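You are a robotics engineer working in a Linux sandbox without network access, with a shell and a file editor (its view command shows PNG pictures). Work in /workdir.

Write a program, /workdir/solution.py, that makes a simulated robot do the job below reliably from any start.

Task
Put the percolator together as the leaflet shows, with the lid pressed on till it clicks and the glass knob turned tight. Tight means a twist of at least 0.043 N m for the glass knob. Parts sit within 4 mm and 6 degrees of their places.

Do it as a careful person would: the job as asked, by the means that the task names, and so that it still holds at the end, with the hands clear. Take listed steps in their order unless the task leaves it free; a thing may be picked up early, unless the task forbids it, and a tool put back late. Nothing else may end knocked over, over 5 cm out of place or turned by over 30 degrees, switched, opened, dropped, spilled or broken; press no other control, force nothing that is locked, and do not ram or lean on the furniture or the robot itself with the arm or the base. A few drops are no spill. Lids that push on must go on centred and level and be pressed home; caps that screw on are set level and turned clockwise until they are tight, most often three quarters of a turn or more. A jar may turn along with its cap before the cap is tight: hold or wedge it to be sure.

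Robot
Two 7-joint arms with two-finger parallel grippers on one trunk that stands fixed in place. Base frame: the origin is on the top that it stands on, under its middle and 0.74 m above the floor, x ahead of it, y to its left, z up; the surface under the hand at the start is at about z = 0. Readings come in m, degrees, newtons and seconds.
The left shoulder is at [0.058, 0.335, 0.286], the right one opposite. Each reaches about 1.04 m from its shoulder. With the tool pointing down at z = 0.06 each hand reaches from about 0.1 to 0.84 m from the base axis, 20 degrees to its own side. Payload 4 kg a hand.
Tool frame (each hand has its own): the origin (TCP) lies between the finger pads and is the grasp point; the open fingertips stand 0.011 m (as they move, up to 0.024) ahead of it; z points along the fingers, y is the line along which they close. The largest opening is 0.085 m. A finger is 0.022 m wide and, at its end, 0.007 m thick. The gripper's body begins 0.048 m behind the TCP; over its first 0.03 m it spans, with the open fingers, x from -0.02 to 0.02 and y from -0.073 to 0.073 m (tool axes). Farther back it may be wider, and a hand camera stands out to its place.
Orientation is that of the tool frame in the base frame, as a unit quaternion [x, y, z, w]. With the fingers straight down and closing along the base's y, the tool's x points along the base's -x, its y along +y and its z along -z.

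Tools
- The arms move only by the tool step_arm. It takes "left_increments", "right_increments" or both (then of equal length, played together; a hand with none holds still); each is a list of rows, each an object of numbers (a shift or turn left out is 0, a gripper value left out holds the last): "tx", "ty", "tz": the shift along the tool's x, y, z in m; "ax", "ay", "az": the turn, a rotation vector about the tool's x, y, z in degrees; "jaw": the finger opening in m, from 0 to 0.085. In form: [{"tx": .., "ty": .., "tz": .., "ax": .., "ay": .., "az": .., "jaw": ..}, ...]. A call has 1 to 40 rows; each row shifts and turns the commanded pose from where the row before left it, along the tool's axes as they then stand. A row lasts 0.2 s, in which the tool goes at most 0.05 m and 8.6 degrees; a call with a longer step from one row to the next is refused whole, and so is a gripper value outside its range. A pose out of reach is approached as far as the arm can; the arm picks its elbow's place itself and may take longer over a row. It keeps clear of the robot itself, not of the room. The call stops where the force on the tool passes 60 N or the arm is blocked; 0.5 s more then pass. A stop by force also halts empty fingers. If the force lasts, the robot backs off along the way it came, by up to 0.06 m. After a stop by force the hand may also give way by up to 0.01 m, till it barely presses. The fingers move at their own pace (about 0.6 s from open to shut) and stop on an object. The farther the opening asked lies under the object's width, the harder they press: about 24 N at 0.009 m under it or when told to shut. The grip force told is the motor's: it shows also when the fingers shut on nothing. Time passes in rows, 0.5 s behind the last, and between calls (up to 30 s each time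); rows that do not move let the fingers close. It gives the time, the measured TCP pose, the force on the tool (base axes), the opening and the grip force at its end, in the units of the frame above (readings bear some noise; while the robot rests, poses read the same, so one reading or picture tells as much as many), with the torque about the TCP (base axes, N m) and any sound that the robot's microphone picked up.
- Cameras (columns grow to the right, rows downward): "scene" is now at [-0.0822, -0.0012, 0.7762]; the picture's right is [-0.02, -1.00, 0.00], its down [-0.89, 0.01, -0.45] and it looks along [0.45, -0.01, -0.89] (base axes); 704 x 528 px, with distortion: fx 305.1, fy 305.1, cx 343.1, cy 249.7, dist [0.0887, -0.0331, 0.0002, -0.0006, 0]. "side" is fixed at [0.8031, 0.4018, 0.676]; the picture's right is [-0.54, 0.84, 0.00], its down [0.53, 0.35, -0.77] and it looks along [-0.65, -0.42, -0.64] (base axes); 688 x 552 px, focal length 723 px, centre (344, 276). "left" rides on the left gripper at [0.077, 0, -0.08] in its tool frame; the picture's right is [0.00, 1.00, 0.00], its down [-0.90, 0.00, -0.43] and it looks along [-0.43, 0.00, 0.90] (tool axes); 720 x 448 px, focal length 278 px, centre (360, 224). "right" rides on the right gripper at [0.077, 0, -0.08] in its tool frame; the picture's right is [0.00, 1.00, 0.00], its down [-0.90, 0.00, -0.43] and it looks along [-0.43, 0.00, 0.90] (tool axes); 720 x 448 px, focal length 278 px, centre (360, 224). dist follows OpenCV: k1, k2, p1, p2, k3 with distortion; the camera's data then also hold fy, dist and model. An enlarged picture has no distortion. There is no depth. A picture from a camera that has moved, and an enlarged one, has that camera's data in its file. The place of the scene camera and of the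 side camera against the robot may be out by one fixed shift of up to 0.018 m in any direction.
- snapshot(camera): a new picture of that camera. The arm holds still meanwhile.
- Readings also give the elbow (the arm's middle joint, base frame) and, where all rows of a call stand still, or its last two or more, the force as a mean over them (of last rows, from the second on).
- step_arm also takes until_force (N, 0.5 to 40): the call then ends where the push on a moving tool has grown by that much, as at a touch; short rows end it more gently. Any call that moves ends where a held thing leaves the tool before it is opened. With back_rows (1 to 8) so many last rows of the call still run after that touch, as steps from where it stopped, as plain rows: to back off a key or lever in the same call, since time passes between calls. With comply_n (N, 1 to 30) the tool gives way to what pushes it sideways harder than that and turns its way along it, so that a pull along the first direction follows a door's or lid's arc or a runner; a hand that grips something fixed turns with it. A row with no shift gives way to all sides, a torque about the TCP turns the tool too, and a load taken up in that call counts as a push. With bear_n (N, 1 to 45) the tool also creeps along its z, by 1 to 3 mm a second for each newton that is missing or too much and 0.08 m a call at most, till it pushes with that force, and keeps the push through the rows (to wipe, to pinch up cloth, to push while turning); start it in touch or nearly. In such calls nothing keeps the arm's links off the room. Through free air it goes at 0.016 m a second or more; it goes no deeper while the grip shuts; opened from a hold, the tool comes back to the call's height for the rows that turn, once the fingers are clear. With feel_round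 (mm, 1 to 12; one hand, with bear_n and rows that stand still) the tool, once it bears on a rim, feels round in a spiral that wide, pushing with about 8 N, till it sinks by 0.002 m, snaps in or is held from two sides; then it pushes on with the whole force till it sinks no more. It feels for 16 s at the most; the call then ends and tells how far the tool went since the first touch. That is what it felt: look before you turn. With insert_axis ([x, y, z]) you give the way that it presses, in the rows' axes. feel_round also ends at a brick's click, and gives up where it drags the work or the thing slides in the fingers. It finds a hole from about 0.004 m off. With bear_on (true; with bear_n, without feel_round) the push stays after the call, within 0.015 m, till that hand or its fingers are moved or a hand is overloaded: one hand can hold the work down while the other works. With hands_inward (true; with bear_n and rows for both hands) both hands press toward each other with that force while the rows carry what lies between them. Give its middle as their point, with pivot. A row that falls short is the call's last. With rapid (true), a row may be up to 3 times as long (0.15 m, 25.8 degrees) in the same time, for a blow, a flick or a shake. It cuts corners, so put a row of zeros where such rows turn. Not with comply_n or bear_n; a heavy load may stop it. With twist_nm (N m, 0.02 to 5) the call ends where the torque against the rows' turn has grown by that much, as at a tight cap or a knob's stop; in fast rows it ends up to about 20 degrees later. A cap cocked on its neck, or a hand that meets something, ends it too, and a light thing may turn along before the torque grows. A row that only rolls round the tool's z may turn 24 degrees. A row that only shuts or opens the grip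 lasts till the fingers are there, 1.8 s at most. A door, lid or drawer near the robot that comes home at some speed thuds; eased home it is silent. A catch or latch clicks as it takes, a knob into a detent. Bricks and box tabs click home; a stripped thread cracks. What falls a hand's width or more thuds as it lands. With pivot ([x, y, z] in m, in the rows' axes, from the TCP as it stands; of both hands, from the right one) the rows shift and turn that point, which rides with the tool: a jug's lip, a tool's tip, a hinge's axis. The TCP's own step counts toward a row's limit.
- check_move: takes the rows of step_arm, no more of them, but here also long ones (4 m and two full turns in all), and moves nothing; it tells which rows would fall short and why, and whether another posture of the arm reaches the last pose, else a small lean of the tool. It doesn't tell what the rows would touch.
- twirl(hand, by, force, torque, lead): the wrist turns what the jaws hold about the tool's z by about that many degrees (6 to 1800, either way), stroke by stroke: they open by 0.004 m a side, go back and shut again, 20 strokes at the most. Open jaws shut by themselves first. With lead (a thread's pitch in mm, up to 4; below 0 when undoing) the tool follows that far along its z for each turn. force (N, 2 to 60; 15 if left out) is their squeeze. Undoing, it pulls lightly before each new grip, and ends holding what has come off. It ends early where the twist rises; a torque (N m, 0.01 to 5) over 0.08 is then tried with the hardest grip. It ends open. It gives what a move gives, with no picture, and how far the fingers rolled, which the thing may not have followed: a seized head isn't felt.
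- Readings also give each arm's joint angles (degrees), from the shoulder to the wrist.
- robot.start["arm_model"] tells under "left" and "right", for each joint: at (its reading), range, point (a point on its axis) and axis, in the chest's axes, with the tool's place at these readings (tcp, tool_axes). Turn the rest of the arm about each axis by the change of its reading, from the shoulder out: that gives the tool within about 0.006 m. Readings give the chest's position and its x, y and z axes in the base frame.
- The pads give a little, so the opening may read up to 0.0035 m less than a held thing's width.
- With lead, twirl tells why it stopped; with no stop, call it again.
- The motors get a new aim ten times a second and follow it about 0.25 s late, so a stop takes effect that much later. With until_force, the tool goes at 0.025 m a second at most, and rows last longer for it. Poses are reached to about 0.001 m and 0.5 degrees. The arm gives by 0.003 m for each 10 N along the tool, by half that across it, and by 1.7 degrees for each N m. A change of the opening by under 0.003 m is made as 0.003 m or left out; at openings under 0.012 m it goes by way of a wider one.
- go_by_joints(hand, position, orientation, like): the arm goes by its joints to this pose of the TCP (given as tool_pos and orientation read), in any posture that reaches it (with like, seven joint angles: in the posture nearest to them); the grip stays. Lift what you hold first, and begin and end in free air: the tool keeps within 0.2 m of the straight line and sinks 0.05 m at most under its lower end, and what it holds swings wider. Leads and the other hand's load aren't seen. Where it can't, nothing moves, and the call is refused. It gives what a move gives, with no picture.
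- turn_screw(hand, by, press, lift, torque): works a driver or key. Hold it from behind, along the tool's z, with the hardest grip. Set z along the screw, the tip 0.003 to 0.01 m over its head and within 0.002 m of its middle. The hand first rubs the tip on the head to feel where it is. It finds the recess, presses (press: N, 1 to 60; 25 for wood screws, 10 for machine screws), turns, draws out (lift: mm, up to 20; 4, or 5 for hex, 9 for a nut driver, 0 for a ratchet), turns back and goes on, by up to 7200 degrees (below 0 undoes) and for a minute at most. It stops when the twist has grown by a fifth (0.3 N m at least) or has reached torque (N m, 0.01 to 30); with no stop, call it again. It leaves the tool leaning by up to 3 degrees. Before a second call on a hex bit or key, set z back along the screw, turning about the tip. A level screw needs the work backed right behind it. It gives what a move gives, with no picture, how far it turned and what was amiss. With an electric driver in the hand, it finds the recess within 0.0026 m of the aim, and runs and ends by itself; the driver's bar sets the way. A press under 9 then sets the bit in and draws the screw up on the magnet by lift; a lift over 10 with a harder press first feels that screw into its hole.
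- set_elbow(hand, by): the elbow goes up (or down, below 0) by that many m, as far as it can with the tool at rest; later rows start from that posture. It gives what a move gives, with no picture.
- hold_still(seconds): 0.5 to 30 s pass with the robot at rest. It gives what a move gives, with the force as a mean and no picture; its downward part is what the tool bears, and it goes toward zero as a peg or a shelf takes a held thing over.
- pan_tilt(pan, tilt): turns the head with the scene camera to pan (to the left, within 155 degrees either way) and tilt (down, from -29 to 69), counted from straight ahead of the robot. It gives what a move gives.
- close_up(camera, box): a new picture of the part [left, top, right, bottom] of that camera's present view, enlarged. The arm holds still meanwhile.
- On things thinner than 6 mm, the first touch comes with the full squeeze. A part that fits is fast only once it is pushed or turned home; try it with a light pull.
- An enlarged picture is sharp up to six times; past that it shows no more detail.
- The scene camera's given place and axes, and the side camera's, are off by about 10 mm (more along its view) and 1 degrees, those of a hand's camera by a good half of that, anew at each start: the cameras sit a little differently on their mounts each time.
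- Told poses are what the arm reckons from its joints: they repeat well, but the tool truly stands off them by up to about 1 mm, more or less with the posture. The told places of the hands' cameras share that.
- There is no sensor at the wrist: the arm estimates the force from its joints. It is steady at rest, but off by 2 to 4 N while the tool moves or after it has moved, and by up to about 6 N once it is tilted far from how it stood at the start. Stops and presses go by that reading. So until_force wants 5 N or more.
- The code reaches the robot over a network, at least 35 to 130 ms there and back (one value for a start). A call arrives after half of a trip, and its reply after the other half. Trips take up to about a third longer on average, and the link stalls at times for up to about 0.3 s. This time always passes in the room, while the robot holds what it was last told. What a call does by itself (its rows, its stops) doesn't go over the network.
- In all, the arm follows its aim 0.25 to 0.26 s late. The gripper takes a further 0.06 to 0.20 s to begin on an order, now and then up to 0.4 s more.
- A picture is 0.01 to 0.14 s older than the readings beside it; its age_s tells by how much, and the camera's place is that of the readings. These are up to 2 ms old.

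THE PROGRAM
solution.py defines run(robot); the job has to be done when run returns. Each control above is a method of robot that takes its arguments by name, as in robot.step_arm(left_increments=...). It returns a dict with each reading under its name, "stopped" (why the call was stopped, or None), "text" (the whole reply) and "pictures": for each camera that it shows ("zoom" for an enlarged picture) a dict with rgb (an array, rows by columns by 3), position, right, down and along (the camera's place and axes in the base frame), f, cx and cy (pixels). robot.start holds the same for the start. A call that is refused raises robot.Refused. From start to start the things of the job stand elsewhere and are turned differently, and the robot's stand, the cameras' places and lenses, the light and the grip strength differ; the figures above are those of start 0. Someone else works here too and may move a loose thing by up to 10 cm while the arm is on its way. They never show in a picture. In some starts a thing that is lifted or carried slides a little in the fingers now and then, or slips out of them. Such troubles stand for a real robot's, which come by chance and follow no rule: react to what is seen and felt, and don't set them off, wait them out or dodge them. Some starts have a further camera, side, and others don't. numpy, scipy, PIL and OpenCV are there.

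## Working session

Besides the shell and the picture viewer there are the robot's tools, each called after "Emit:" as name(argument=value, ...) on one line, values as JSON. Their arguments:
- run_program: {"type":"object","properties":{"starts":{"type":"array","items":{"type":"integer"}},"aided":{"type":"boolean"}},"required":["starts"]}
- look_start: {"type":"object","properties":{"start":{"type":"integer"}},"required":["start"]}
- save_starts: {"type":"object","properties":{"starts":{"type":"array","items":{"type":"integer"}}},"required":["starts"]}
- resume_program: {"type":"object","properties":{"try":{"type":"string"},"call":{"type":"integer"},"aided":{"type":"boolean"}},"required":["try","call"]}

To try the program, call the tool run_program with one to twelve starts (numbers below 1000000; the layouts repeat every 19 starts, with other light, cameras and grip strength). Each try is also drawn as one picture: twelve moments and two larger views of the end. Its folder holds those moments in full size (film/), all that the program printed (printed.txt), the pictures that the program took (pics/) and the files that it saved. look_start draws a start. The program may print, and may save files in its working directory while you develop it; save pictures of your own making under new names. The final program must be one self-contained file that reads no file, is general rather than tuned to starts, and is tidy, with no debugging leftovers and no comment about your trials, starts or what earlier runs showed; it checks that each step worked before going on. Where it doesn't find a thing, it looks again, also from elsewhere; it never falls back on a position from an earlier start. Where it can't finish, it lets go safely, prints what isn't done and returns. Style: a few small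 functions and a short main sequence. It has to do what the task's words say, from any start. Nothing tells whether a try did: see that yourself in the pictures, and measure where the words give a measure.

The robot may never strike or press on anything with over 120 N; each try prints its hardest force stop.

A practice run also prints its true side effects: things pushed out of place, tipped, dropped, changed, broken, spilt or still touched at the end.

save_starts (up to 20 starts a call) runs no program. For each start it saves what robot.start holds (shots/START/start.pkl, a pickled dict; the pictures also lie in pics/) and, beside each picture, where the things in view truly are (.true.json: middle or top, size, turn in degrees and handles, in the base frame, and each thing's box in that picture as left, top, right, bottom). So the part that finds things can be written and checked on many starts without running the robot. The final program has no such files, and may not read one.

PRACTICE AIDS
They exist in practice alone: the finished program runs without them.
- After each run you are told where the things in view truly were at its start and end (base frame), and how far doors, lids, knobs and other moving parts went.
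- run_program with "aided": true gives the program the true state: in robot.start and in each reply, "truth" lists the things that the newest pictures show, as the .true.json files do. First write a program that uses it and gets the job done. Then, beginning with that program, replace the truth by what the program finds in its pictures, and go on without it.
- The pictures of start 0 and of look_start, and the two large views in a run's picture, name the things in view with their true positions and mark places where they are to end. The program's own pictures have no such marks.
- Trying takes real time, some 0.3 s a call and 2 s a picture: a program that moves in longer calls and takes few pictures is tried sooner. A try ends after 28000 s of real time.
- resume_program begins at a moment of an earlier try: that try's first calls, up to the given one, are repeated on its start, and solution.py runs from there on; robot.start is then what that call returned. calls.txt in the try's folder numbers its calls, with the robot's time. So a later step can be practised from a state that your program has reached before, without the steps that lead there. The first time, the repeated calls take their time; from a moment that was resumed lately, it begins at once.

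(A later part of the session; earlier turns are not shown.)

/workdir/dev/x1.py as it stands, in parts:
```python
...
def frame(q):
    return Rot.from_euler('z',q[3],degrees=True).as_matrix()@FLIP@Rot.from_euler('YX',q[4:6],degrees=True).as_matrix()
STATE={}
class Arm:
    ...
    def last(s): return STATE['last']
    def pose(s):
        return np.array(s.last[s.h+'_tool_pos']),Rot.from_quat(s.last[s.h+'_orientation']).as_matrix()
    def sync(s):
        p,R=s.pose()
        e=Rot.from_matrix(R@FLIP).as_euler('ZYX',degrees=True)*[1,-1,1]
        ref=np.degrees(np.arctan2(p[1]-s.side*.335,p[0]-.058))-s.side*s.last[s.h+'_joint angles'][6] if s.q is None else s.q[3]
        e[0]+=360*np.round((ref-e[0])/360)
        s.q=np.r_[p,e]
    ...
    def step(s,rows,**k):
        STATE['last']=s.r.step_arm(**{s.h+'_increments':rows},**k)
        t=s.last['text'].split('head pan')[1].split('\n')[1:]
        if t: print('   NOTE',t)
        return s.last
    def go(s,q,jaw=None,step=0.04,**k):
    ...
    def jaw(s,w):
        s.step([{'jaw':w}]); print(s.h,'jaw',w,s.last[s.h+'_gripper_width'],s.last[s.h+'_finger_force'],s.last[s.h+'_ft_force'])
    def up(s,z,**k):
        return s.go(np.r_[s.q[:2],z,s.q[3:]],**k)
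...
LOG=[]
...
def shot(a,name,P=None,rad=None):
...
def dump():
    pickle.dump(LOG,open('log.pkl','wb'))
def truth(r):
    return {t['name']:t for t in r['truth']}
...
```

```bash
cd /workdir && cat dev/v1.py && cat dev/cal1.py && cat w/sheet.py
```

```text
import cv2
import numpy as np
from scipy.spatial.transform import Rotation as Rot
UP=np.array([0.,0,1])
PROFILE={
'pot':[(0,0),(54,0),(56.5,4),(52.5,126),(53,129),(49.6,129),(53,4),(0,4)],
'stem':[(0,0),(27,0),(24,5),(4.4,12),(4.4,39),(8,42),(8,45),(4.4,45),(4.4,138),(3.2,142),(2.6,142),(2.6,120),(0,120)],
'spring':[(5.3,0),(7.2,0),(7.2,18),(5.3,18)],
'basket':[(5.2,0),(41,0),(42,48),(43,50),(40.3,50),(39.5,2),(6.8,2),(6.8,48),(5.2,48)],
'filter':[(8,0),(37.5,0),(37.5,2),(10.5,2),(10.5,16),(8,16)],
'spreader':[(5.5,0),(44.5,0),(44.5,2),(8.8,2),(8.8,14),(5.5,14)],
'lid':[(11.3,7),(46,5),(46,0),(48.5,0),(49.3,6),(53.5,6),(53.5,8),(14.2,18),(14.2,28),(11.3,28)],
'knob':[(7,0),(10.3,0),(10.3,8),(16,8),(16.8,20),(12,28),(0,31),(0,24),(7,22)],
}
def unit(v): return v/(np.linalg.norm(v,axis=-1,keepdims=True)+1e-12)
def basis(u):
    a=unit(np.cross(u,[0.3,0.9,0.1] if abs(u[1])<0.8 else [1,0,0])); return np.array([a,np.cross(u,a),u])
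_S={}
def sdf(name):
    key=(name,str(PROFILE[name]))
    if key not in _S:
        P=np.array(PROFILE[name],float)
        m=np.zeros((1000,800),np.uint8)
        for s in (1,-1): cv2.fillPoly(m,[np.round((P*[s,1]+[100,50])*4*16).astype(np.int32)],1,shift=4)
        d=cv2.distanceTransform(1-m,cv2.DIST_L2,5)-cv2.distanceTransform(m,cv2.DIST_L2,5)
        _S[key]=(d[:,400:]+0.5)/4000
    return _S[key]
def distance(name,o,u,X):
    d=X-o; h=d@u; r=np.sqrt(np.maximum((d*d).sum(-1)-h*h,0))
    i=(h+.05)*4000;j=r*4000
    I=np.clip(i,0,999);J=np.minimum(j,399)
    return sdf(name)[(I+.5).astype(int),(J+.5).astype(int)]+np.hypot(i-I,j-J)/4000
class View:
    def __init__(s,pic,mount=np.zeros(6)):
        s.pic=pic; s.f=pic['f']; s.c=np.array([pic['cx'],pic['cy']])-.5
        s.axes=Rot.from_matrix([pic['right'],pic['down'],pic['along']]).as_matrix()
        s.mount(mount)
        s.im=cv2.GaussianBlur(np.sqrt(pic['rgb'].astype(np.float32)/255+0.02),(0,0),0.9)
        s.size=np.array(s.im.shape[1::-1])
    def mount(s,m):
        s.R=Rot.from_rotvec(m[:3]).as_matrix()@s.axes; s.eye=s.pic['position']+m[3:]@s.axes; return s
    def project(s,P):
        d=(P-s.eye)@s.R.T
        return d[...,:2]/d[...,2:]*s.f+s.c
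def outline(name,o,u,eye,prof=None,hide=True):
    """returns ids (vertex a, vertex b, frac, angle, is_ring)"""
    P=np.array(PROFILE[name] if prof is None else prof,float)/1e3; B=basis(u); e=B@(eye-o); out=[]
    for i,(r,h) in enumerate(P):
        j=(i+1)%len(P); r1,h1=P[j]
        if r>0:
            n=int(np.clip(2*np.pi*r/0.002,32,120)); out+=[(i,i,0,a,1) for a in np.arange(n)*2*np.pi/n]
        if abs(h1-h)>0.003 and r+r1>0:
            c=(r+(r1-r)/(h1-h)*(e[2]-h))/np.hypot(*e[:2])
            if abs(c)<1:
                n=int(abs(h1-h)/0.0015)
                out+=[(i,j,t,np.arctan2(e[1],e[0])+s*np.arccos(c),0) for s in (1,-1) for t in (np.arange(n)+.5)/n]
    ids=np.array(out)
    X,T=points(ids,P,o,B)
    if hide and name!='knob':
        ray=X[:,None]+unit(eye-X)[:,None]*np.arange(0.0008,0.15,0.0008)[None,:,None]
        ids=ids[distance(name,o,u,ray).min(1)>-0.0002]
    return ids
def points(ids,P,o,B):
    a=P[ids[:,0].astype(int)];b=P[ids[:,1].astype(int)];q=a+(b-a)*ids[:,2:3];c,s=np.cos(ids[:,3]),np.sin(ids[:,3])
    X=np.c_[q[:,0]*c,q[:,0]*s,q[:,1]]
    T=np.where(ids[:,4:]>0,np.c_[-s,c,0*c],unit(np.c_[(b-a)[:,0]*c,(b-a)[:,0]*s,(b-a)[:,1]]))
    return o+X@B,T@B
def search(v,X,T,reach):
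    p=v.project(X); t=unit(v.project(X+1e-4*T)-p); n=t[:,::-1]*[1,-1]
    s=np.arange(-reach-1,reach+1.01,0.25)
    q=(p[:,None]+n[:,None]*s[None,:,None]).astype(np.float32)
    val=sum(cv2.remap(v.im,q+(k*t[:,None]).astype(np.float32),None,cv2.INTER_CUBIC,borderMode=cv2.BORDER_REPLICATE) for k in (-2,0,2))/3
    g=np.linalg.norm(val[:,4:]-val[:,:-4],axis=2); s=s[2:-2]
    peak=(g[:,1:-1]>=g[:,2:])&(g[:,1:-1]>g[:,:-2]); g=g[:,1:-1]*peak; s=s[1:-1]
    w=g/(g+0.03)*np.exp(-(s/reach)**2*1.5)
    k=w.argmax(1); st=g[np.arange(len(k)),k]
    inside=((p>3)&(p<v.size-4)).all(1)
    return p+n*s[k][:,None],n,st*inside,inside
def draw(v,name,o,u,prof=None):
    im=v.pic['rgb'][:,:,::-1].copy(); P=np.array(PROFILE[name] if prof is None else prof,float)/1e3
    X,T=points(outline(name,o,u,v.eye,prof),P,o,basis(u))
    for p in v.project(X): cv2.circle(im,tuple(np.round(p*16).astype(int).tolist()),10,(0,0,255),-1,cv2.LINE_AA,4)
    return im
import sys,pickle;sys.path[:0]=['dev','w']
from v1 import *
from cal0 import search as s0,rays,ring
from scipy.optimize import least_squares
def calib(L,c):
    x=np.r_[np.zeros(6),c,.0496,.129]
    def res(x):
        o=[]
        for l,e in zip(L,E):
            t,d=rays(l['pic'],e,x[:6]); P=t+d*((x[9]-t[2])/d[:,2:])
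            o.append(np.hypot(*(P[:,:2]-x[6:8]).T)-x[8])
        return np.r_[np.concatenate(o),(x[9]-.129)*ZW]*1e3
    for rng in (40,20,6,3):
        E=[s0(l['pic'],ring(*x[6:8],x[9],x[8]),x[:6],rng,1) for l in L]
        r=least_squares(res,x,loss='soft_l1',f_scale=rng/20,x_scale=1e-3); x=r.x
    print(np.degrees(x[:3]).round(3),(x[3:]*1e3).round(2),np.median(abs(r.fun)).round(3))
    return x
if __name__=='__main__':
    L=pickle.load(open('runs/008_start4/log.pkl','rb'))
    for ZW in (0.01,100):
        M={h:calib([l for l in L if l['name']=='pot' and l['hand']==h],[.3042,-.0405]) for h in ('left','right')}
    pickle.dump(M,open('w/cal8.pkl','wb'))
import cv2,numpy as np,pickle,sys
def sheet(ims,out,cols=3,names=None,scale=1.0):
    H=max(i.shape[0] for i in ims);W=max(i.shape[1] for i in ims)
    T=[]
    for k,i in enumerate(ims):
        t=np.zeros((H,W,3),np.uint8);t[:i.shape[0],:i.shape[1]]=i if i.ndim==3 else i[...,None]
        if scale!=1: t=cv2.resize(t,None,fx=scale,fy=scale,interpolation=cv2.INTER_AREA)
        if names: cv2.putText(t,str(names[k]),(4,18),0,0.6,(0,255,255),2)
        T.append(t)
    while len(T)%cols: T.append(T[0]*0)
    cv2.imwrite(out,np.vstack([np.hstack(T[i:i+cols]) for i in range(0,len(T),cols)]))
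if __name__=='__main__':
    L=pickle.load(open(sys.argv[1],'rb'))
    idx=eval(sys.argv[2]); idx=[i for i in idx if i<len(L)]
    sheet([L[i]['pic']['rgb'][:,:,::-1] for i in idx],'w/a.png' if len(sys.argv)<4 else sys.argv[3],3,[f"{i} {L[i]['name']}" for i in idx],0.9)
```

```bash
cd /workdir && cat solution.py | sed -n '/^def calviews/,$p' && python3 w/sheet.py runs/008_start4/log.pkl "range(10,25)" w/a.png && python3 w/sheet.py runs/008_start4/log.pkl "range(25,45)" w/b.png; cat dev/cal0.py
```

```text
def calviews(a,pot):
    hd=np.degrees(np.arctan2(pot[1]-a.side*.335,pot[0]-.058))
    for yaw,d,z,lean in ((-100,0,0.22,0),(0,0.0,0.26,0),(100,0,0.22,0),(0,0.07,0.2,0),(0,0.0,0.18,25)):
        y=hd+yaw*a.side
        a.go([pot[0]-d*np.cos(np.radians(y)),pot[1]-d*np.sin(np.radians(y)),z,y,lean])
        shot(a,'pot',pot,0.07)
def run(robot):
  try:
    T=truth(robot.start); pot=potaxis(T)
    L=Arm(robot,'left');R=Arm(robot,'right')
    L.go([0.33,0.42,0.33,0]); R.go([0.33,-0.2,0.33,0])
    calviews(R,pot); R.go([0.33,-0.42,0.33,0])
    calviews(L,pot); L.up(0.3)
    R.go([0.36,-0.25,0.3,90,45]); R.go([0.36,-0.1,0.24,90,90])
    eye=handcam(R)['position']
    for name,w,tip,rad,yaw in (('pump stem',0.03,0.115,0.08,0),('basket spring',0.035,0.007,0.022,0),('coffee basket',0.03,0.025,0.06,0),('filter disc',0.04,0.004,0.05,-30),('spreader plate',0.04,0.004,0.055,-60)):
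        t=T[name];x,y,_=t['centre'];z0,z1=t['foot_top_z']
        if name=='spreader plate':
            R.go([0.36,-0.25,0.3,90,45]);R.go([0.33,-0.48,0.33,0])
        L.go([x,y,0.22,yaw],jaw=w)
        L.up(z0+tip+0.024+0.04); shot(L,name+' before',t['centre'],rad)
        L.up(z0+tip+0.024,step=0.02); L.jaw(0)
        L.up(0.33)
        off=tip+0.024-(z1-z0)/2
        if name=='spreader plate':
            L.go([0.36,0.2,0.33,0])
            R.go([0.36,-0.25,0.3,90,45]); R.go([0.36,-0.1,0.24,90,90])
        for yw,lean in ((0,0),(-90,0),(-90,40)):
            q=np.array([0,0,0,yw,lean,0.]); c=np.array([0.36,0.0,eye[2]])
            q[:3]=c-frame(q)[:,2]*off
            L.go(q)
            shot(R,name,c,rad)
            if yw==0: shot(L,name+' held',c,rad)
        L.go([0.36,0.1,0.33,yaw])
        if name=='spreader plate':
            R.go([0.36,-0.25,0.3,90,45]);R.go([0.33,-0.48,0.33,0])
        L.go([x,y,0.33,yaw]); L.up(z0+tip+0.024+0.02); L.up(z0+tip+0.0245,step=0.01); L.jaw(w); L.up(0.22)
    L.go([0.33,0.2,0.3,0]); L.go([0.36,0.25,0.3,-90,45]); L.go([0.36,0.1,0.24,-90,90])
    for name,w,tip,rad,yaw,ln in (('percolator lid',0.05,0.019,0.065,0,0),('glass knob',0.06,0.012,0.03,0,-20)):
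        t=T[name];x,y,_=t['centre'];z0,z1=t['foot_top_z']
        g=np.array([x,y,z0+tip,yaw,ln,0]); g[:3]-=frame(g)[:,2]*0.024
        R.go(np.r_[g[:2],0.2,g[3:]],jaw=w)
        R.up(g[2]+0.04); shot(R,name+' before',t['centre'],rad)
        R.up(g[2],step=0.02); R.jaw(0); R.up(0.3)
        off=frame(g).T@(np.array(t['centre'])-g[:3])
        for yw,lean in ((0,0),(90,0),(90,40)):
            q=np.array([0,0,0,yw,lean+ln,0.]); c=np.array([0.36,0.0,eye[2]])
            q[:3]=c-frame(q)@off
            R.go(q)
            shot(L,name,c,rad)
            if yw==0: shot(R,name+' held',c,rad)
        R.go(np.r_[g[:2],0.25,g[3:]]); R.up(g[2]+0.02); R.up(g[2]+0.0005,step=0.01); R.jaw(w); R.up(0.2)
  finally:
    dump()
import numpy as np,cv2,pickle,sys
from scipy.spatial.transform import Rotation as Rot
from scipy.optimize import least_squares
from scipy.ndimage import map_coordinates, gaussian_filter
def cam(pic,c=np.zeros(6)):
    R=np.array([pic['right'],pic['down'],pic['along']]); R=Rot.from_matrix(R).as_matrix()
    return Rot.from_rotvec(c[:3]).as_matrix()@R, pic['position']+R.T@c[3:]
def proj(pic,P,c=np.zeros(6)):
    R,t=cam(pic,c); d=(P-t)@R.T
    return d[...,:2]/d[...,2:]*pic['f']+[pic['cx']-.5,pic['cy']-.5]
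def rays(pic,uv,c):
    R,t=cam(pic,c); d=np.c_[(uv-[pic['cx']-.5,pic['cy']-.5])/pic['f'],np.ones(len(uv))]@R
    return t,d
def ring(x,y,z,r,n=120):
    a=np.arange(n)*2*np.pi/n
    return np.c_[x+r*np.cos(a),y+r*np.sin(a),z+0*a]
def search(pic,P,c,rng,sign):
    g=gaussian_filter(pic['rgb'].astype(float).mean(2),0.8)
    uv=proj(pic,P,c); n=uv-uv.mean(0); t=np.roll(uv,-1,0)-np.roll(uv,1,0); m=np.c_[t[:,1],-t[:,0]]; m/=np.linalg.norm(m,axis=1)[:,None]; m*=np.sign((m*n).sum(1))[:,None]
    s=np.arange(-rng,rng+.01,.25)
    q=uv[:,None]+m[:,None]*s[None,:,None]
    v=map_coordinates(g,[q[...,1],q[...,0]],order=3,cval=np.nan,prefilter=False)
    d=np.nan_to_num(np.gradient(v,axis=1)); d=d*sign if sign else abs(d)
    k=d.argmax(1); ok=(d.max(1)>0.7)&(k>0)&(k<len(s)-1)
    return q[np.arange(len(q)),k][ok]
if __name__=='__main__':
    L=[l for l in pickle.load(open('runs/005_start0/log.pkl','rb')) if l['name']=='pot']
    x=np.r_[np.zeros(6),.287,.019,.0495]
    def res(x):
        o=[]
        for l,e in zip(L,E):
            t,d=rays(l['pic'],e,x[:6]); P=t+d*((.129-t[2])/d[:,2:])
            o.append(np.hypot(*(P[:,:2]-x[6:8]).T)-x[8])
        return np.concatenate(o)*1e3
    for rng in (40,20,6,3):
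        E=[search(l['pic'],ring(*x[6:8],.129,x[8]),x[:6],rng,1) for l in L]
        r=least_squares(res,x,loss='cauchy',f_scale=rng/20,x_scale=1e-3); x=r.x
        print(np.degrees(x[:3]).round(3),(x[3:]*1e3).round(2),np.median(abs(r.fun)))
    print('sd',np.sqrt(np.diag(np.linalg.inv(r.jac.T@r.jac)))*0.1*1e3)
    for l,e in zip(L,E):
        t,d=rays(l['pic'],e,x[:6]); P=t+d*((.129-t[2])/d[:,2:])
        f=least_squares(lambda y:(np.hypot(*(P[:,:2]-y[:2]).T)-y[2])*1e3,x[6:],loss='cauchy',f_scale=.1,x_scale=1e-3)
        print(((f.x-x[6:])*1e3).round(2),np.median(abs(f.fun)).round(3),len(e),l['read']['left_joint angles'])
    np.save('w/cal0.npy',x)
```

View /workdir/w/a.png

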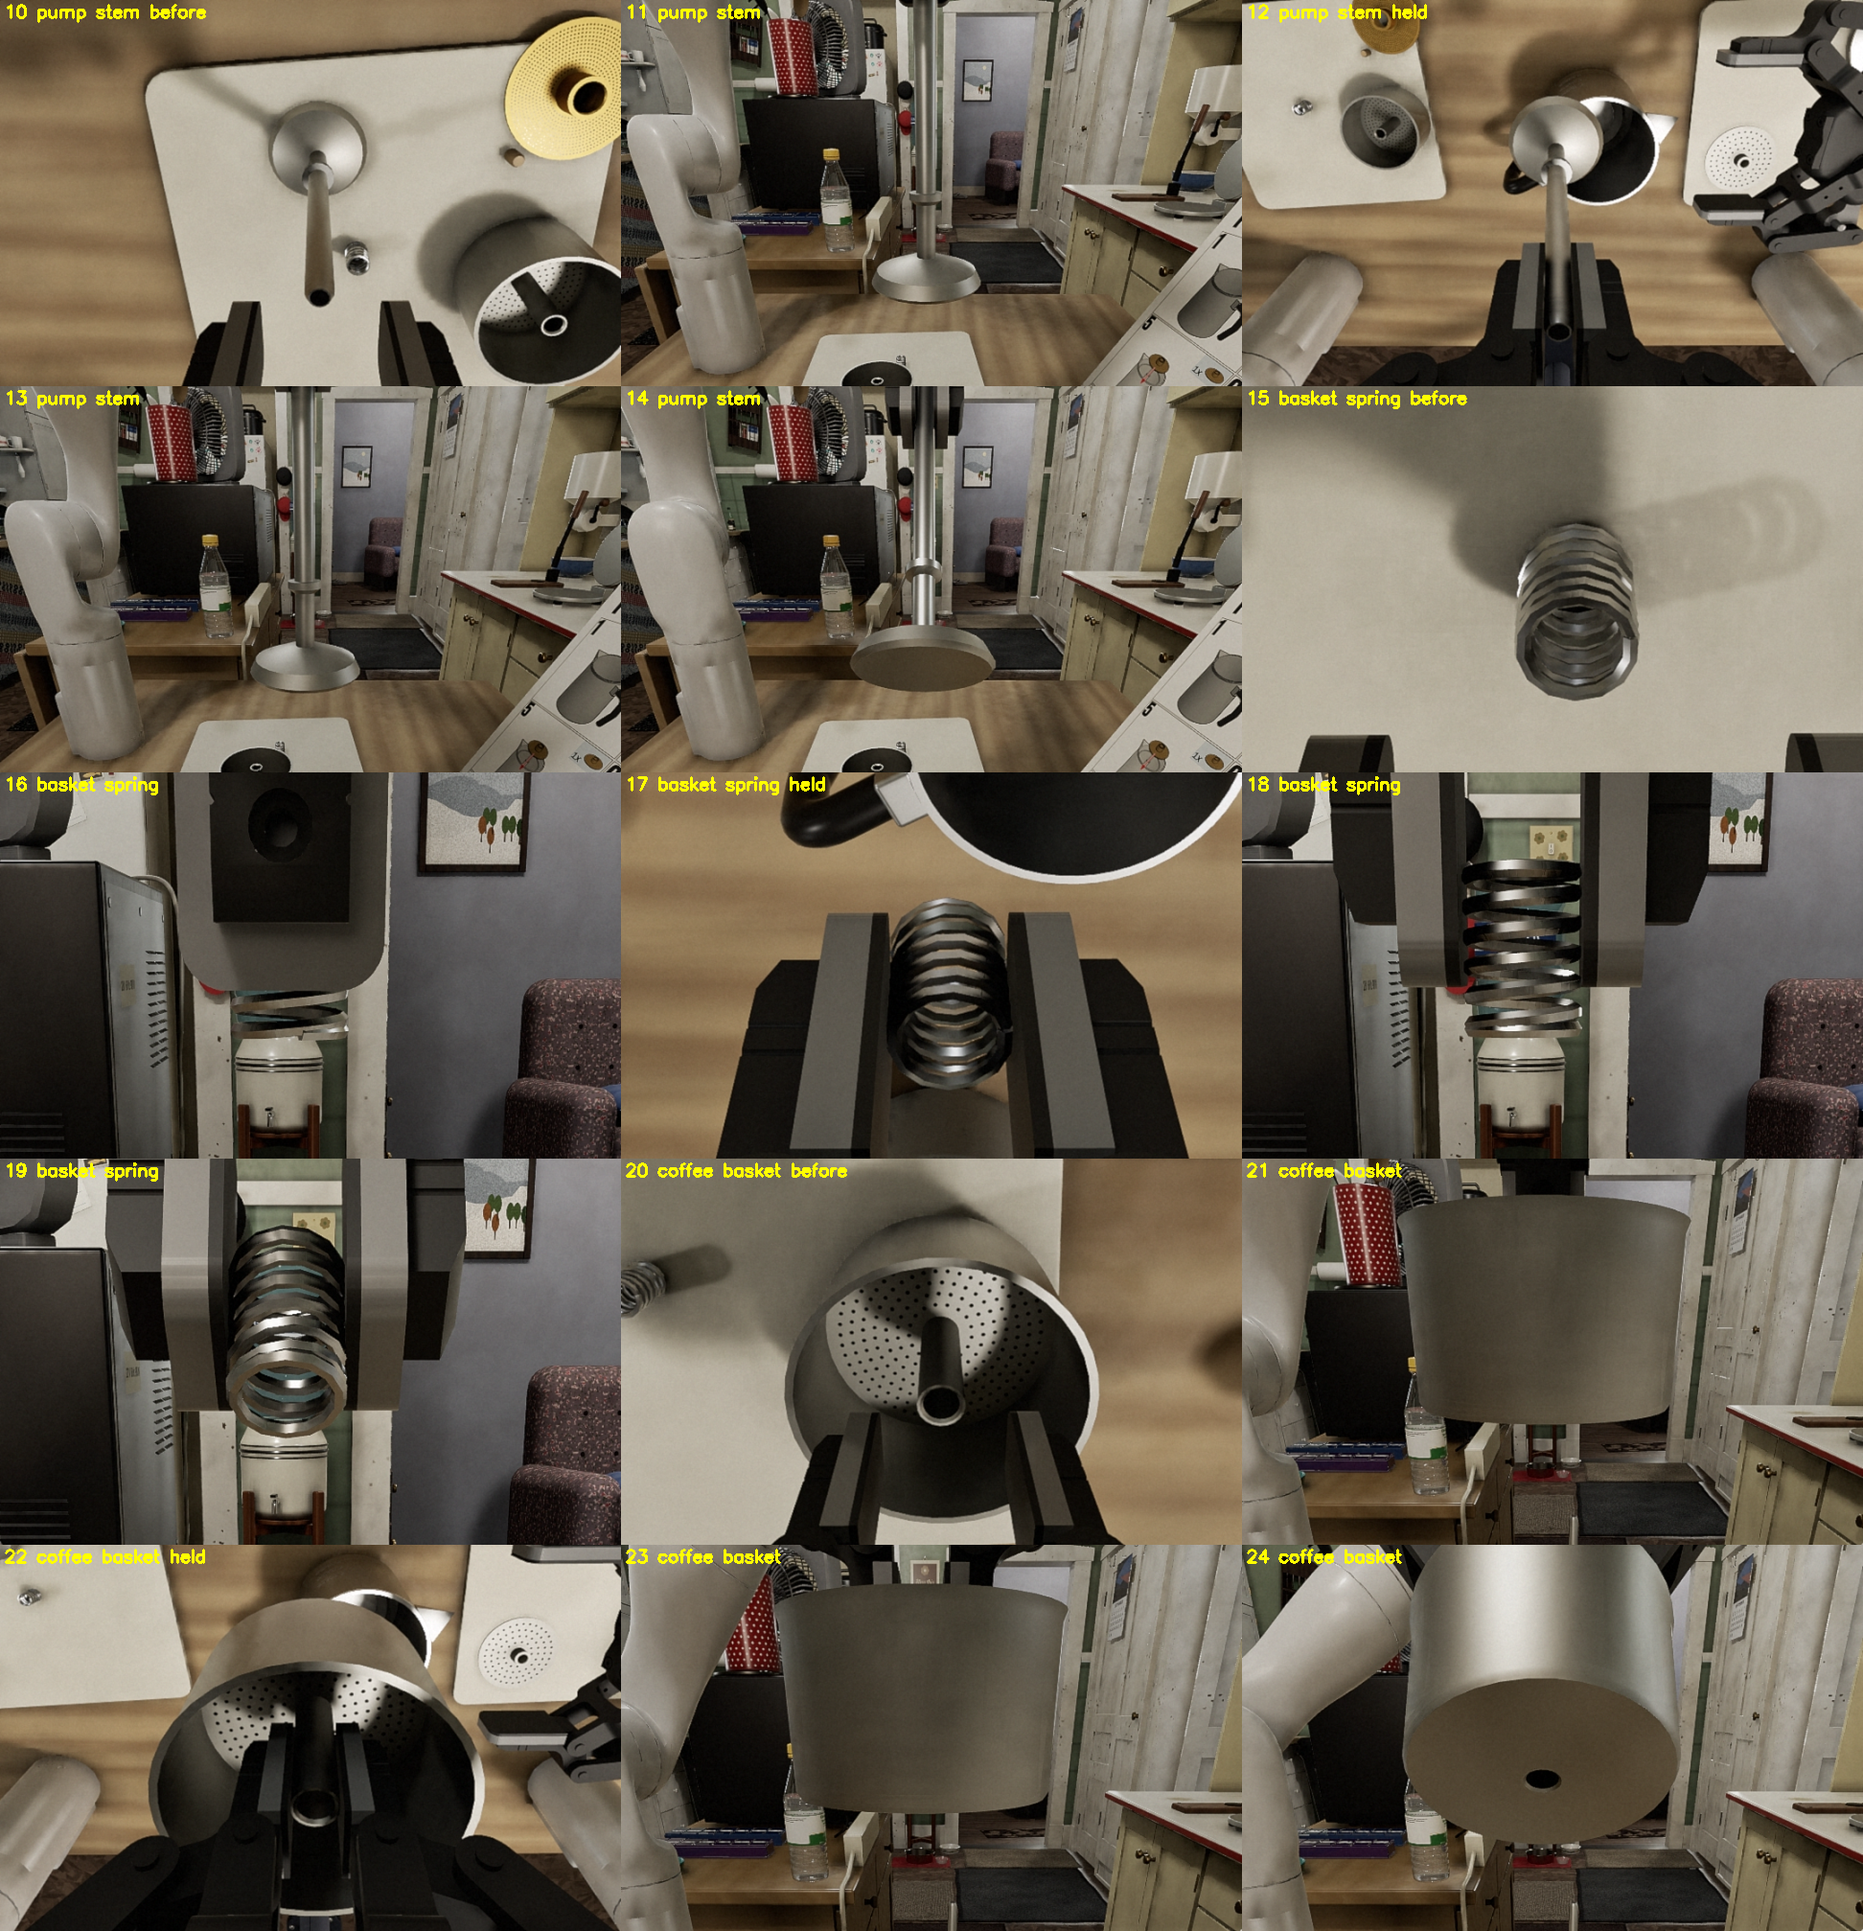

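View /workdir/w/b.png

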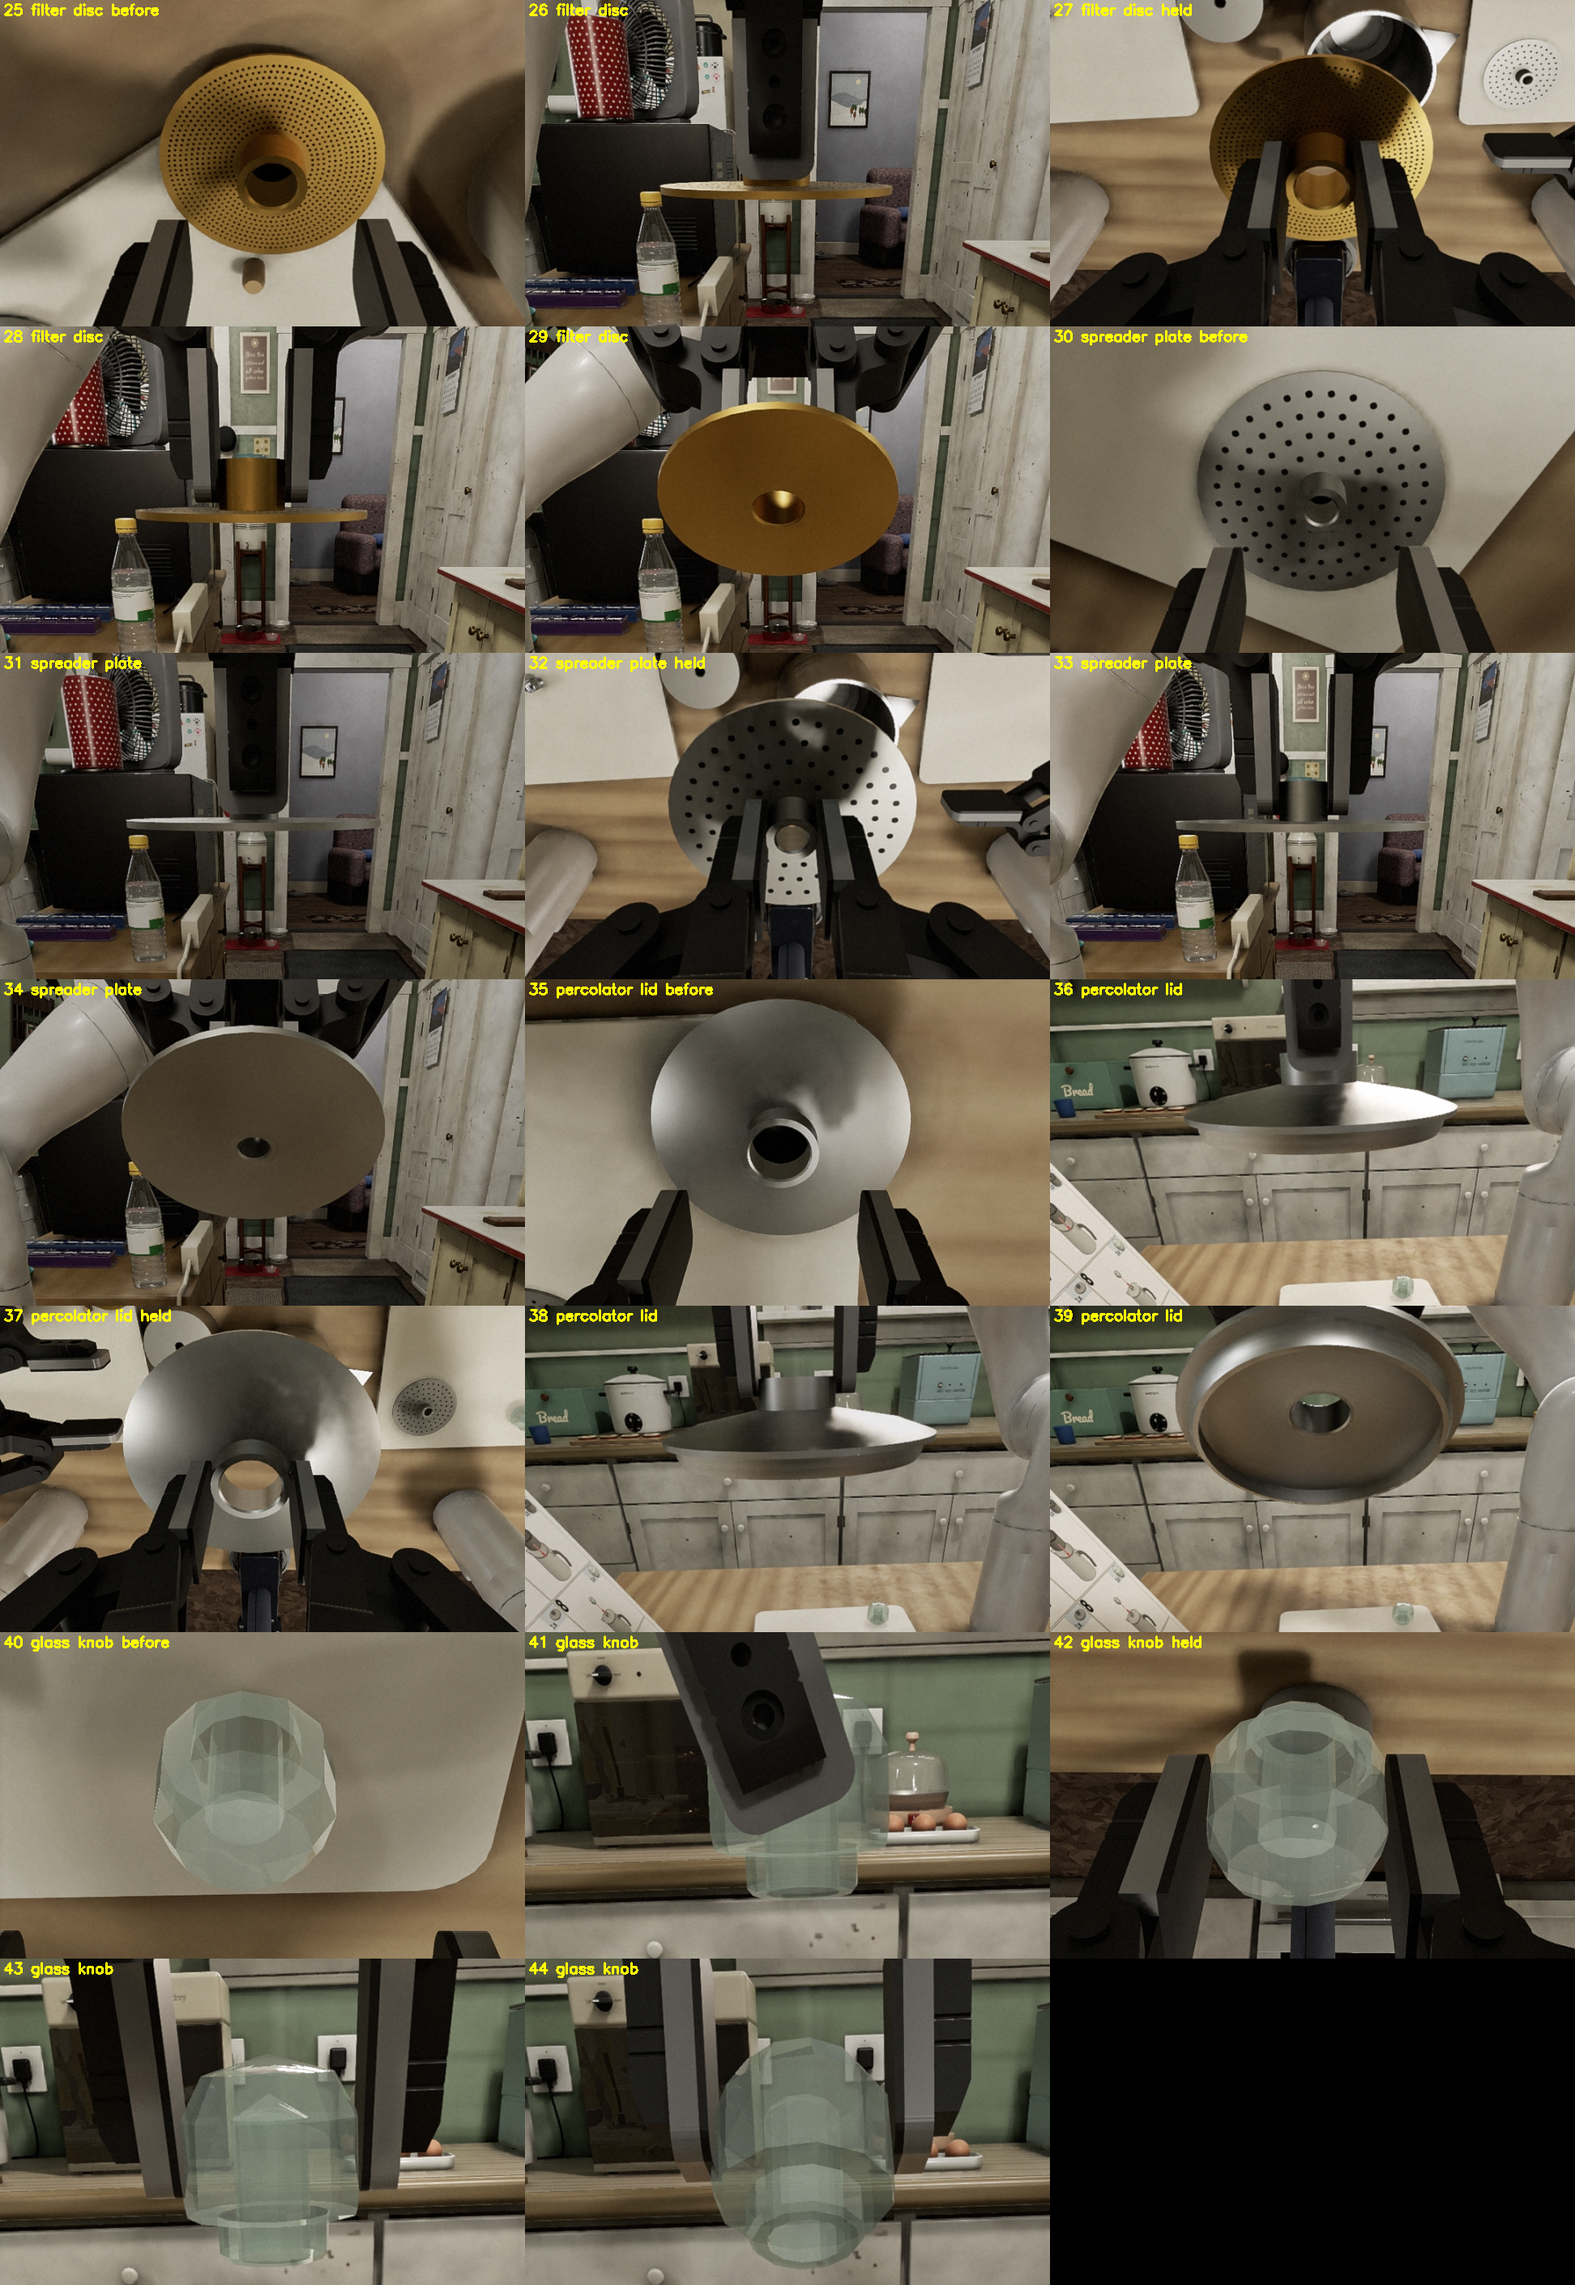

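View /workdir/start0/pics/000_scene.png

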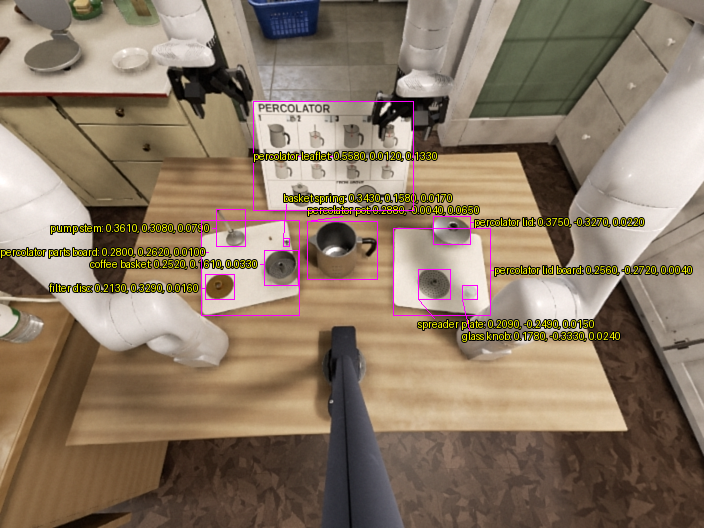

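```bash
cd /workdir && python3 - <<'E'
import pickle,numpy as np
print(pickle.load(open('w/cal8.pkl','rb')))
s=pickle.load(open('runs/008_start4/log.pkl','rb'))
for t in s[0]['truth'] or []: print(t)
import json
for t in json.load(open('shots/4/pics/000_scene.true.json')): print(t)
E
cat dev/x1.py > solution.py; cat >> solution.py <<'E'
def report(r,names=None):
    for t in r.get('truth') or []:
        if 'board' in t['name'] or 'leaflet' in t['name']: continue
        if names is None or t['name'] in names: print('     ',t['name'],t['centre'],'tilt',t.get('tilt'),t.get('foot_top_z'),'yaw',t.get('yaw'))
def aim(a,p,off,yaw,lean=0):
    q=np.r_[0,0,0,yaw,lean,0.]; q[:3]=p-frame(q)@off
    a.go(q+[0,0,0.01,0,0,0]); P,R=a.pose(); e=p+[0,0,.01]-(P+R@off); q[:3]+=e
    a.go(q,step=0.01); P,R=a.pose(); print('  aim err',((P+R@off-p)*1e3).round(2))
def run(robot):
  try:
    T=truth(robot.start); pot=np.r_[0.3042,-0.0405,0.129]
    M=pickle.loads(MM)
    L=Arm(robot,'left');R=Arm(robot,'right')
    L.go([0.33,0.42,0.33,0]); R.go([0.33,-0.42,0.33,0])
    for a,name,w,tip,rad,yaw,ln,ztop,zend in ((L,'pump stem',0.03,0.115,0.08,0,0,0.03,0.002),(L,'basket spring',0.035,0.007,0.022,0,0,0.152,0.075),(L,'coffee basket',0.03,0.025,0.06,0,0,0.152,0.062),(L,'filter disc',0.04,0.004,0.05,-30,0,0.152,0.078),
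        (R,'spreader plate',0.04,0.004,0.055,0,-15,0.152,0.11),(R,'percolator lid',0.05,0.019,0.065,0,0,0.152,0.118),(R,'glass knob',0.06,0.012,0.03,0,-20,0.16,0.135)):
        print('=====',name)
        pot=np.r_[M[a.h][6:8],0.129]
        t=T[name];x,y,_=t['centre'];z0,z1=t['foot_top_z']
        if name=='spreader plate': L.go([0.33,0.42,0.33,0]); ln=0
        g=np.array([x,y,z0+tip,yaw,ln,0]); g[:3]-=frame(g)[:,2]*0.024
        a.go(np.r_[g[:2],0.25,g[3:]],jaw=w)
        a.up(g[2]+0.04); shot(a,name+' before',t['centre'],rad)
        a.up(g[2],step=0.02); a.jaw(0); P,Q=a.pose(); off=Q.T@(np.array([x,y,z0])-P); off[1]=0; print('off',off)
        a.up(0.2+tip)
        P,Q=a.pose(); shot(a,name+' held',P+Q@off+[0,0,(z1-z0)/2],rad)
        yaw=0 if a is R else -60
        a.go(np.r_[pot[:2],0.2+tip,yaw,ln])
        aim(a,np.r_[pot[:2],ztop],off,yaw,ln)
        shot(a,name+' over',pot,0.07)
        a.up(a.q[2]-(ztop-zend),step=0.005,until_force=8); P,Q=a.pose(); print('foot at',P+Q@off,a.last['stopped'])
        shot(a,name+' in',pot,0.07)
        if name=='percolator lid':
            a.step([{}]*10,bear_n=40); print(a.last['text']); a.sync()
        a.jaw(a.last[a.h+'_gripper_width']+0.010); a.up(0.2,step=0.02)
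        shot(a,name+' done',pot,0.07); report(LOG[-1])
        a.go(np.r_[pot[:2],0.22,yaw+90*a.side,0],jaw=0.06);shot(a,name+' done2',pot,0.07); a.up(0.25)
    R.go(np.r_[pot[:2],0.22,0,0],jaw=0.05); R.up(0.143+0.012+0.024)
    for k in range(3):
        r=robot.twirl(hand='right',by=400,force=20,torque=0.06,lead=2); STATE['last']=r; print(r['text']); 
        shot(R,'twirl',pot,0.07); report(LOG[-1])
    R.sync(); R.up(0.25)
  finally:
    dump()
E
python3 - <<'E'
import pickle
M=pickle.load(open('/workdir/w/cal8.pkl','rb'))
open('/workdir/solution.py','a').write('MM='+repr(pickle.dumps({k:list(map(float,v)) for k,v in M.items()}))+'\n')
E
```

```text
{'left': array([ 0.00128526,  0.01080517, -0.00553605, -0.0003769 , -0.00276379,
       -0.00199251,  0.30353175, -0.03988671,  0.04943369,  0.12899971]), 'right': array([ 1.14883494e-03,  3.66451712e-03, -1.20999150e-04,  4.54152529e-03,
        1.82220775e-03, -3.63397190e-03,  3.03872680e-01, -4.00395382e-02,
        4.96627835e-02,  1.29000083e-01])}
{'name': 'percolator pot', 'centre': [0.296, -0.025, 0.065], 'size': [0.184, 0.113, 0.129], 'yaw': 118.0, 'tilt': 0, 'foot_top_z': [0.0, 0.129]}
{'name': 'pump stem', 'centre': [0.382, 0.313, 0.079], 'size': [0.054, 0.054, 0.142], 'yaw': -104.0, 'tilt': 0, 'foot_top_z': [0.008, 0.15]}
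{'name': 'basket spring', 'centre': [0.32, 0.29, 0.017], 'size': [0.015, 0.014, 0.018], 'yaw': -78.0, 'tilt': 0, 'foot_top_z': [0.008, 0.026]}
{'name': 'coffee basket', 'centre': [0.301, 0.189, 0.033], 'size': [0.086, 0.086, 0.05], 'yaw': -76.0, 'tilt': 0, 'foot_top_z': [0.008, 0.058]}
{'name': 'filter disc', 'centre': [0.413, 0.18, 0.016], 'size': [0.075, 0.075, 0.016], 'yaw': 7.0, 'tilt': 0, 'foot_top_z': [0.008, 0.024]}
{'name': 'spreader plate', 'centre': [0.248, -0.227, 0.015], 'size': [0.089, 0.089, 0.014], 'yaw': -88.0, 'tilt': 0, 'foot_top_z': [0.008, 0.022]}
{'name': 'percolator lid', 'centre': [0.388, -0.369, 0.022], 'size': [0.107, 0.107, 0.028], 'yaw': 59.0, 'tilt': 0, 'foot_top_z': [0.008, 0.036]}
{'name': 'glass knob', 'centre': [0.242, -0.357, 0.024], 'size': [0.034, 0.034, 0.031], 'yaw': -88.0, 'tilt': 0, 'foot_top_z': [0.008, 0.039]}
{'name': 'percolator leaflet', 'centre': [0.59, -0.053, 0.133], 'size': [0.42, 0.193, 0.265], 'yaw': -85.0, 'tilt': 0, 'foot_top_z': [0.0, 0.265]}
{'name': 'percolator lid board', 'centre': [0.309, -0.284, 0.004], 'size': [0.25, 0.245, 0.008], 'yaw': -88.0, 'tilt': 0, 'foot_top_z': [0.0, 0.008]}
{'name': 'percolator parts board', 'centre': [0.31, 0.273, 0.01], 'size': [0.25, 0.245, 0.019], 'yaw': -86.0, 'tilt': 0, 'foot_top_z': [0.0, 0.019]}
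{'name': 'water bottle', 'centre': [0.15, 0.71, 0.167], 'size': [0.064, 0.064, 0.213], 'yaw': 90.0, 'tilt': 0, 'foot_top_z': [0.06, 0.273]}
time_s
things
```

Emit:
run_program(starts=[4], aided=true)

```text
start 4: the program ran to its end; ended at 256 s after 146 calls; force stops 0; side effects: none; picture: runs/009_start4/film.png
truly, at the start (base frame, m): percolator pot middle [0.296, -0.025, 0.065], turned 118.0 degrees; pump stem middle [0.382, 0.313, 0.079], turned -104.0 degrees; basket spring middle [0.32, 0.29, 0.017], turned -78.0 degrees; coffee basket middle [0.301, 0.189, 0.033], turned -76.0 degrees; filter disc middle [0.413, 0.18, 0.016], turned 7.0 degrees; spreader plate middle [0.248, -0.227, 0.015], turned -88.0 degrees; percolator lid middle [0.388, -0.369, 0.022], turned 59.0 degrees; glass knob middle [0.242, -0.357, 0.024], turned -88.0 degrees; percolator leaflet middle [0.59, -0.053, 0.133], turned -85.0 degrees; percolator lid board middle [0.309, -0.284, 0.004], turned -88.0 degrees; percolator parts board middle [0.31, 0.273, 0.01], turned -86.0 degrees
truly, at the end (base frame, m): percolator pot middle [0.32, -0.044, 0.065], turned -17.0 degrees; pump stem middle [0.305, -0.039, 0.075], turned 64.0 degrees; basket spring middle [0.305, -0.039, 0.057], turned 102.0 degrees; coffee basket middle [0.304, -0.038, 0.091], turned 89.0 degrees; filter disc middle [0.304, -0.038, 0.078], turned -159.0 degrees; spreader plate middle [0.248, -0.227, 0.015], turned -88.0 degrees; percolator lid middle [0.304, -0.039, 0.135], turned -75.0 degrees; glass knob middle [0.304, -0.039, 0.157], turned 147.0 degrees; percolator leaflet middle [0.59, -0.053, 0.133], turned -85.0 degrees; percolator lid board middle [0.309, -0.284,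 0.004], turned -88.0 degrees; percolator parts board middle [0.31, 0.273, 0.01], turned -86.0 degrees; water bottle middle [0.15, 0.71, 0.167], turned 90.0 degrees

strokes: 2
stopped: the twist at the wrist rose to the torque asked for
      percolator pot [0.315, -0.027, 0.065] tilt 0 [0.0, 0.129] yaw 46.0
      pump stem [0.304, -0.038, 0.075] tilt 0 [0.004, 0.146] yaw 127.0
      basket spring [0.304, -0.038, 0.057] tilt 0 [0.048, 0.066] yaw 165.0
      coffee basket [0.303, -0.038, 0.091] tilt 0 [0.066, 0.116] yaw 153.0
      filter disc [0.302, -0.038, 0.078] tilt 0 [0.07, 0.086] yaw -96.0
      spreader plate [0.248, -0.227, 0.015] tilt 0 [0.008, 0.022] yaw -88.0
      percolator lid [0.303, -0.039, 0.135] tilt 0 [0.121, 0.149] yaw -12.0
      glass knob [0.303, -0.039, 0.157] tilt 0 [0.142, 0.173] yaw -150.0
      water bottle [0.15, 0.71, 0.167] tilt 0 [0.06, 0.273] yaw 90.0
t: 254.6
left_tool_pos: [0.332, 0.4204, 0.3311]
left_orientation: [1.0, -0.003, 0.001, -0.003]
left_ft_force: [0.4, -0.3, 0.9]
left_mean force: [0.4, -0.34, 1.18]
left_moment: [0.0, 0.09, 0.15]
left_gripper_width: 0.0605
left_finger_force: 0.0
left_joint angles: [32.3, -6.2, 46.1, 106.2, 4.8, 78.0, 12.8]
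left_elbow: [0.029, 0.358, 0.705]
right_tool_pos: [0.3033, -0.0383, 0.1748]
right_orientation: [0.851, -0.525, 0.003, -0.008]
right_ft_force: [-0.2, -0.4, 1.1]
right_mean force: [-0.23, -0.37, 1.12]
right_moment: [0.15, -0.08, -0.01]
right_gripper_width: 0.0503
right_finger_force: 0.1
right_joint angles: [-80.3, -48.4, -90.1, 109.8, -50.9, 76.1, -57.8]
right_elbow: [-0.0049, -0.018, 0.5599]
chest position: [0.0, 0.0001, 0.2859]
chest axes: [[1.0, 0.0, 0.0], [0.0, 1.0, 0.0], [0.0, 0.0, 1.0]]
head pan, tilt: [-0.3, 65.0]
fingers rolled: 59.0
strokes: 2
stopped: the twist at the wrist rose to the torque asked for
      percolator pot [0.32, -0.044, 0.065] tilt 0 [0.0, 0.129] yaw -17.0
      pump stem [0.305, -0.039, 0.075] tilt 0 [0.004, 0.146] yaw 64.0
      basket spring [0.305, -0.039, 0.057] tilt 0 [0.048, 0.066] yaw 102.0
      coffee basket [0.304, -0.038, 0.091] tilt 0 [0.066, 0.116] yaw 89.0
      filter disc [0.304, -0.038, 0.078] tilt 0 [0.07, 0.086] yaw -159.0
      spreader plate [0.248, -0.227, 0.015] tilt 0 [0.008, 0.022] yaw -88.0
      percolator lid [0.304, -0.039, 0.135] tilt 0 [0.121, 0.149] yaw -75.0
      glass knob [0.304, -0.039, 0.157] tilt 0 [0.142, 0.173] yaw 147.0
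      water bottle [0.15, 0.71, 0.167] tilt 0 [0.06, 0.273] yaw 90.0
right go [0.3033, -0.0383, 0.25, -63.3411, -0.1888, 0.9608] err [ 0.3 -0.2 -0.1] [ 0.2  0.  -0. ] t 255.6 [-77.4, -43.3, -83.7, 101.9, -43.7, 84.7, -63.1] [-0.9, -0.8, -0.4] 0.0503 0.0
```

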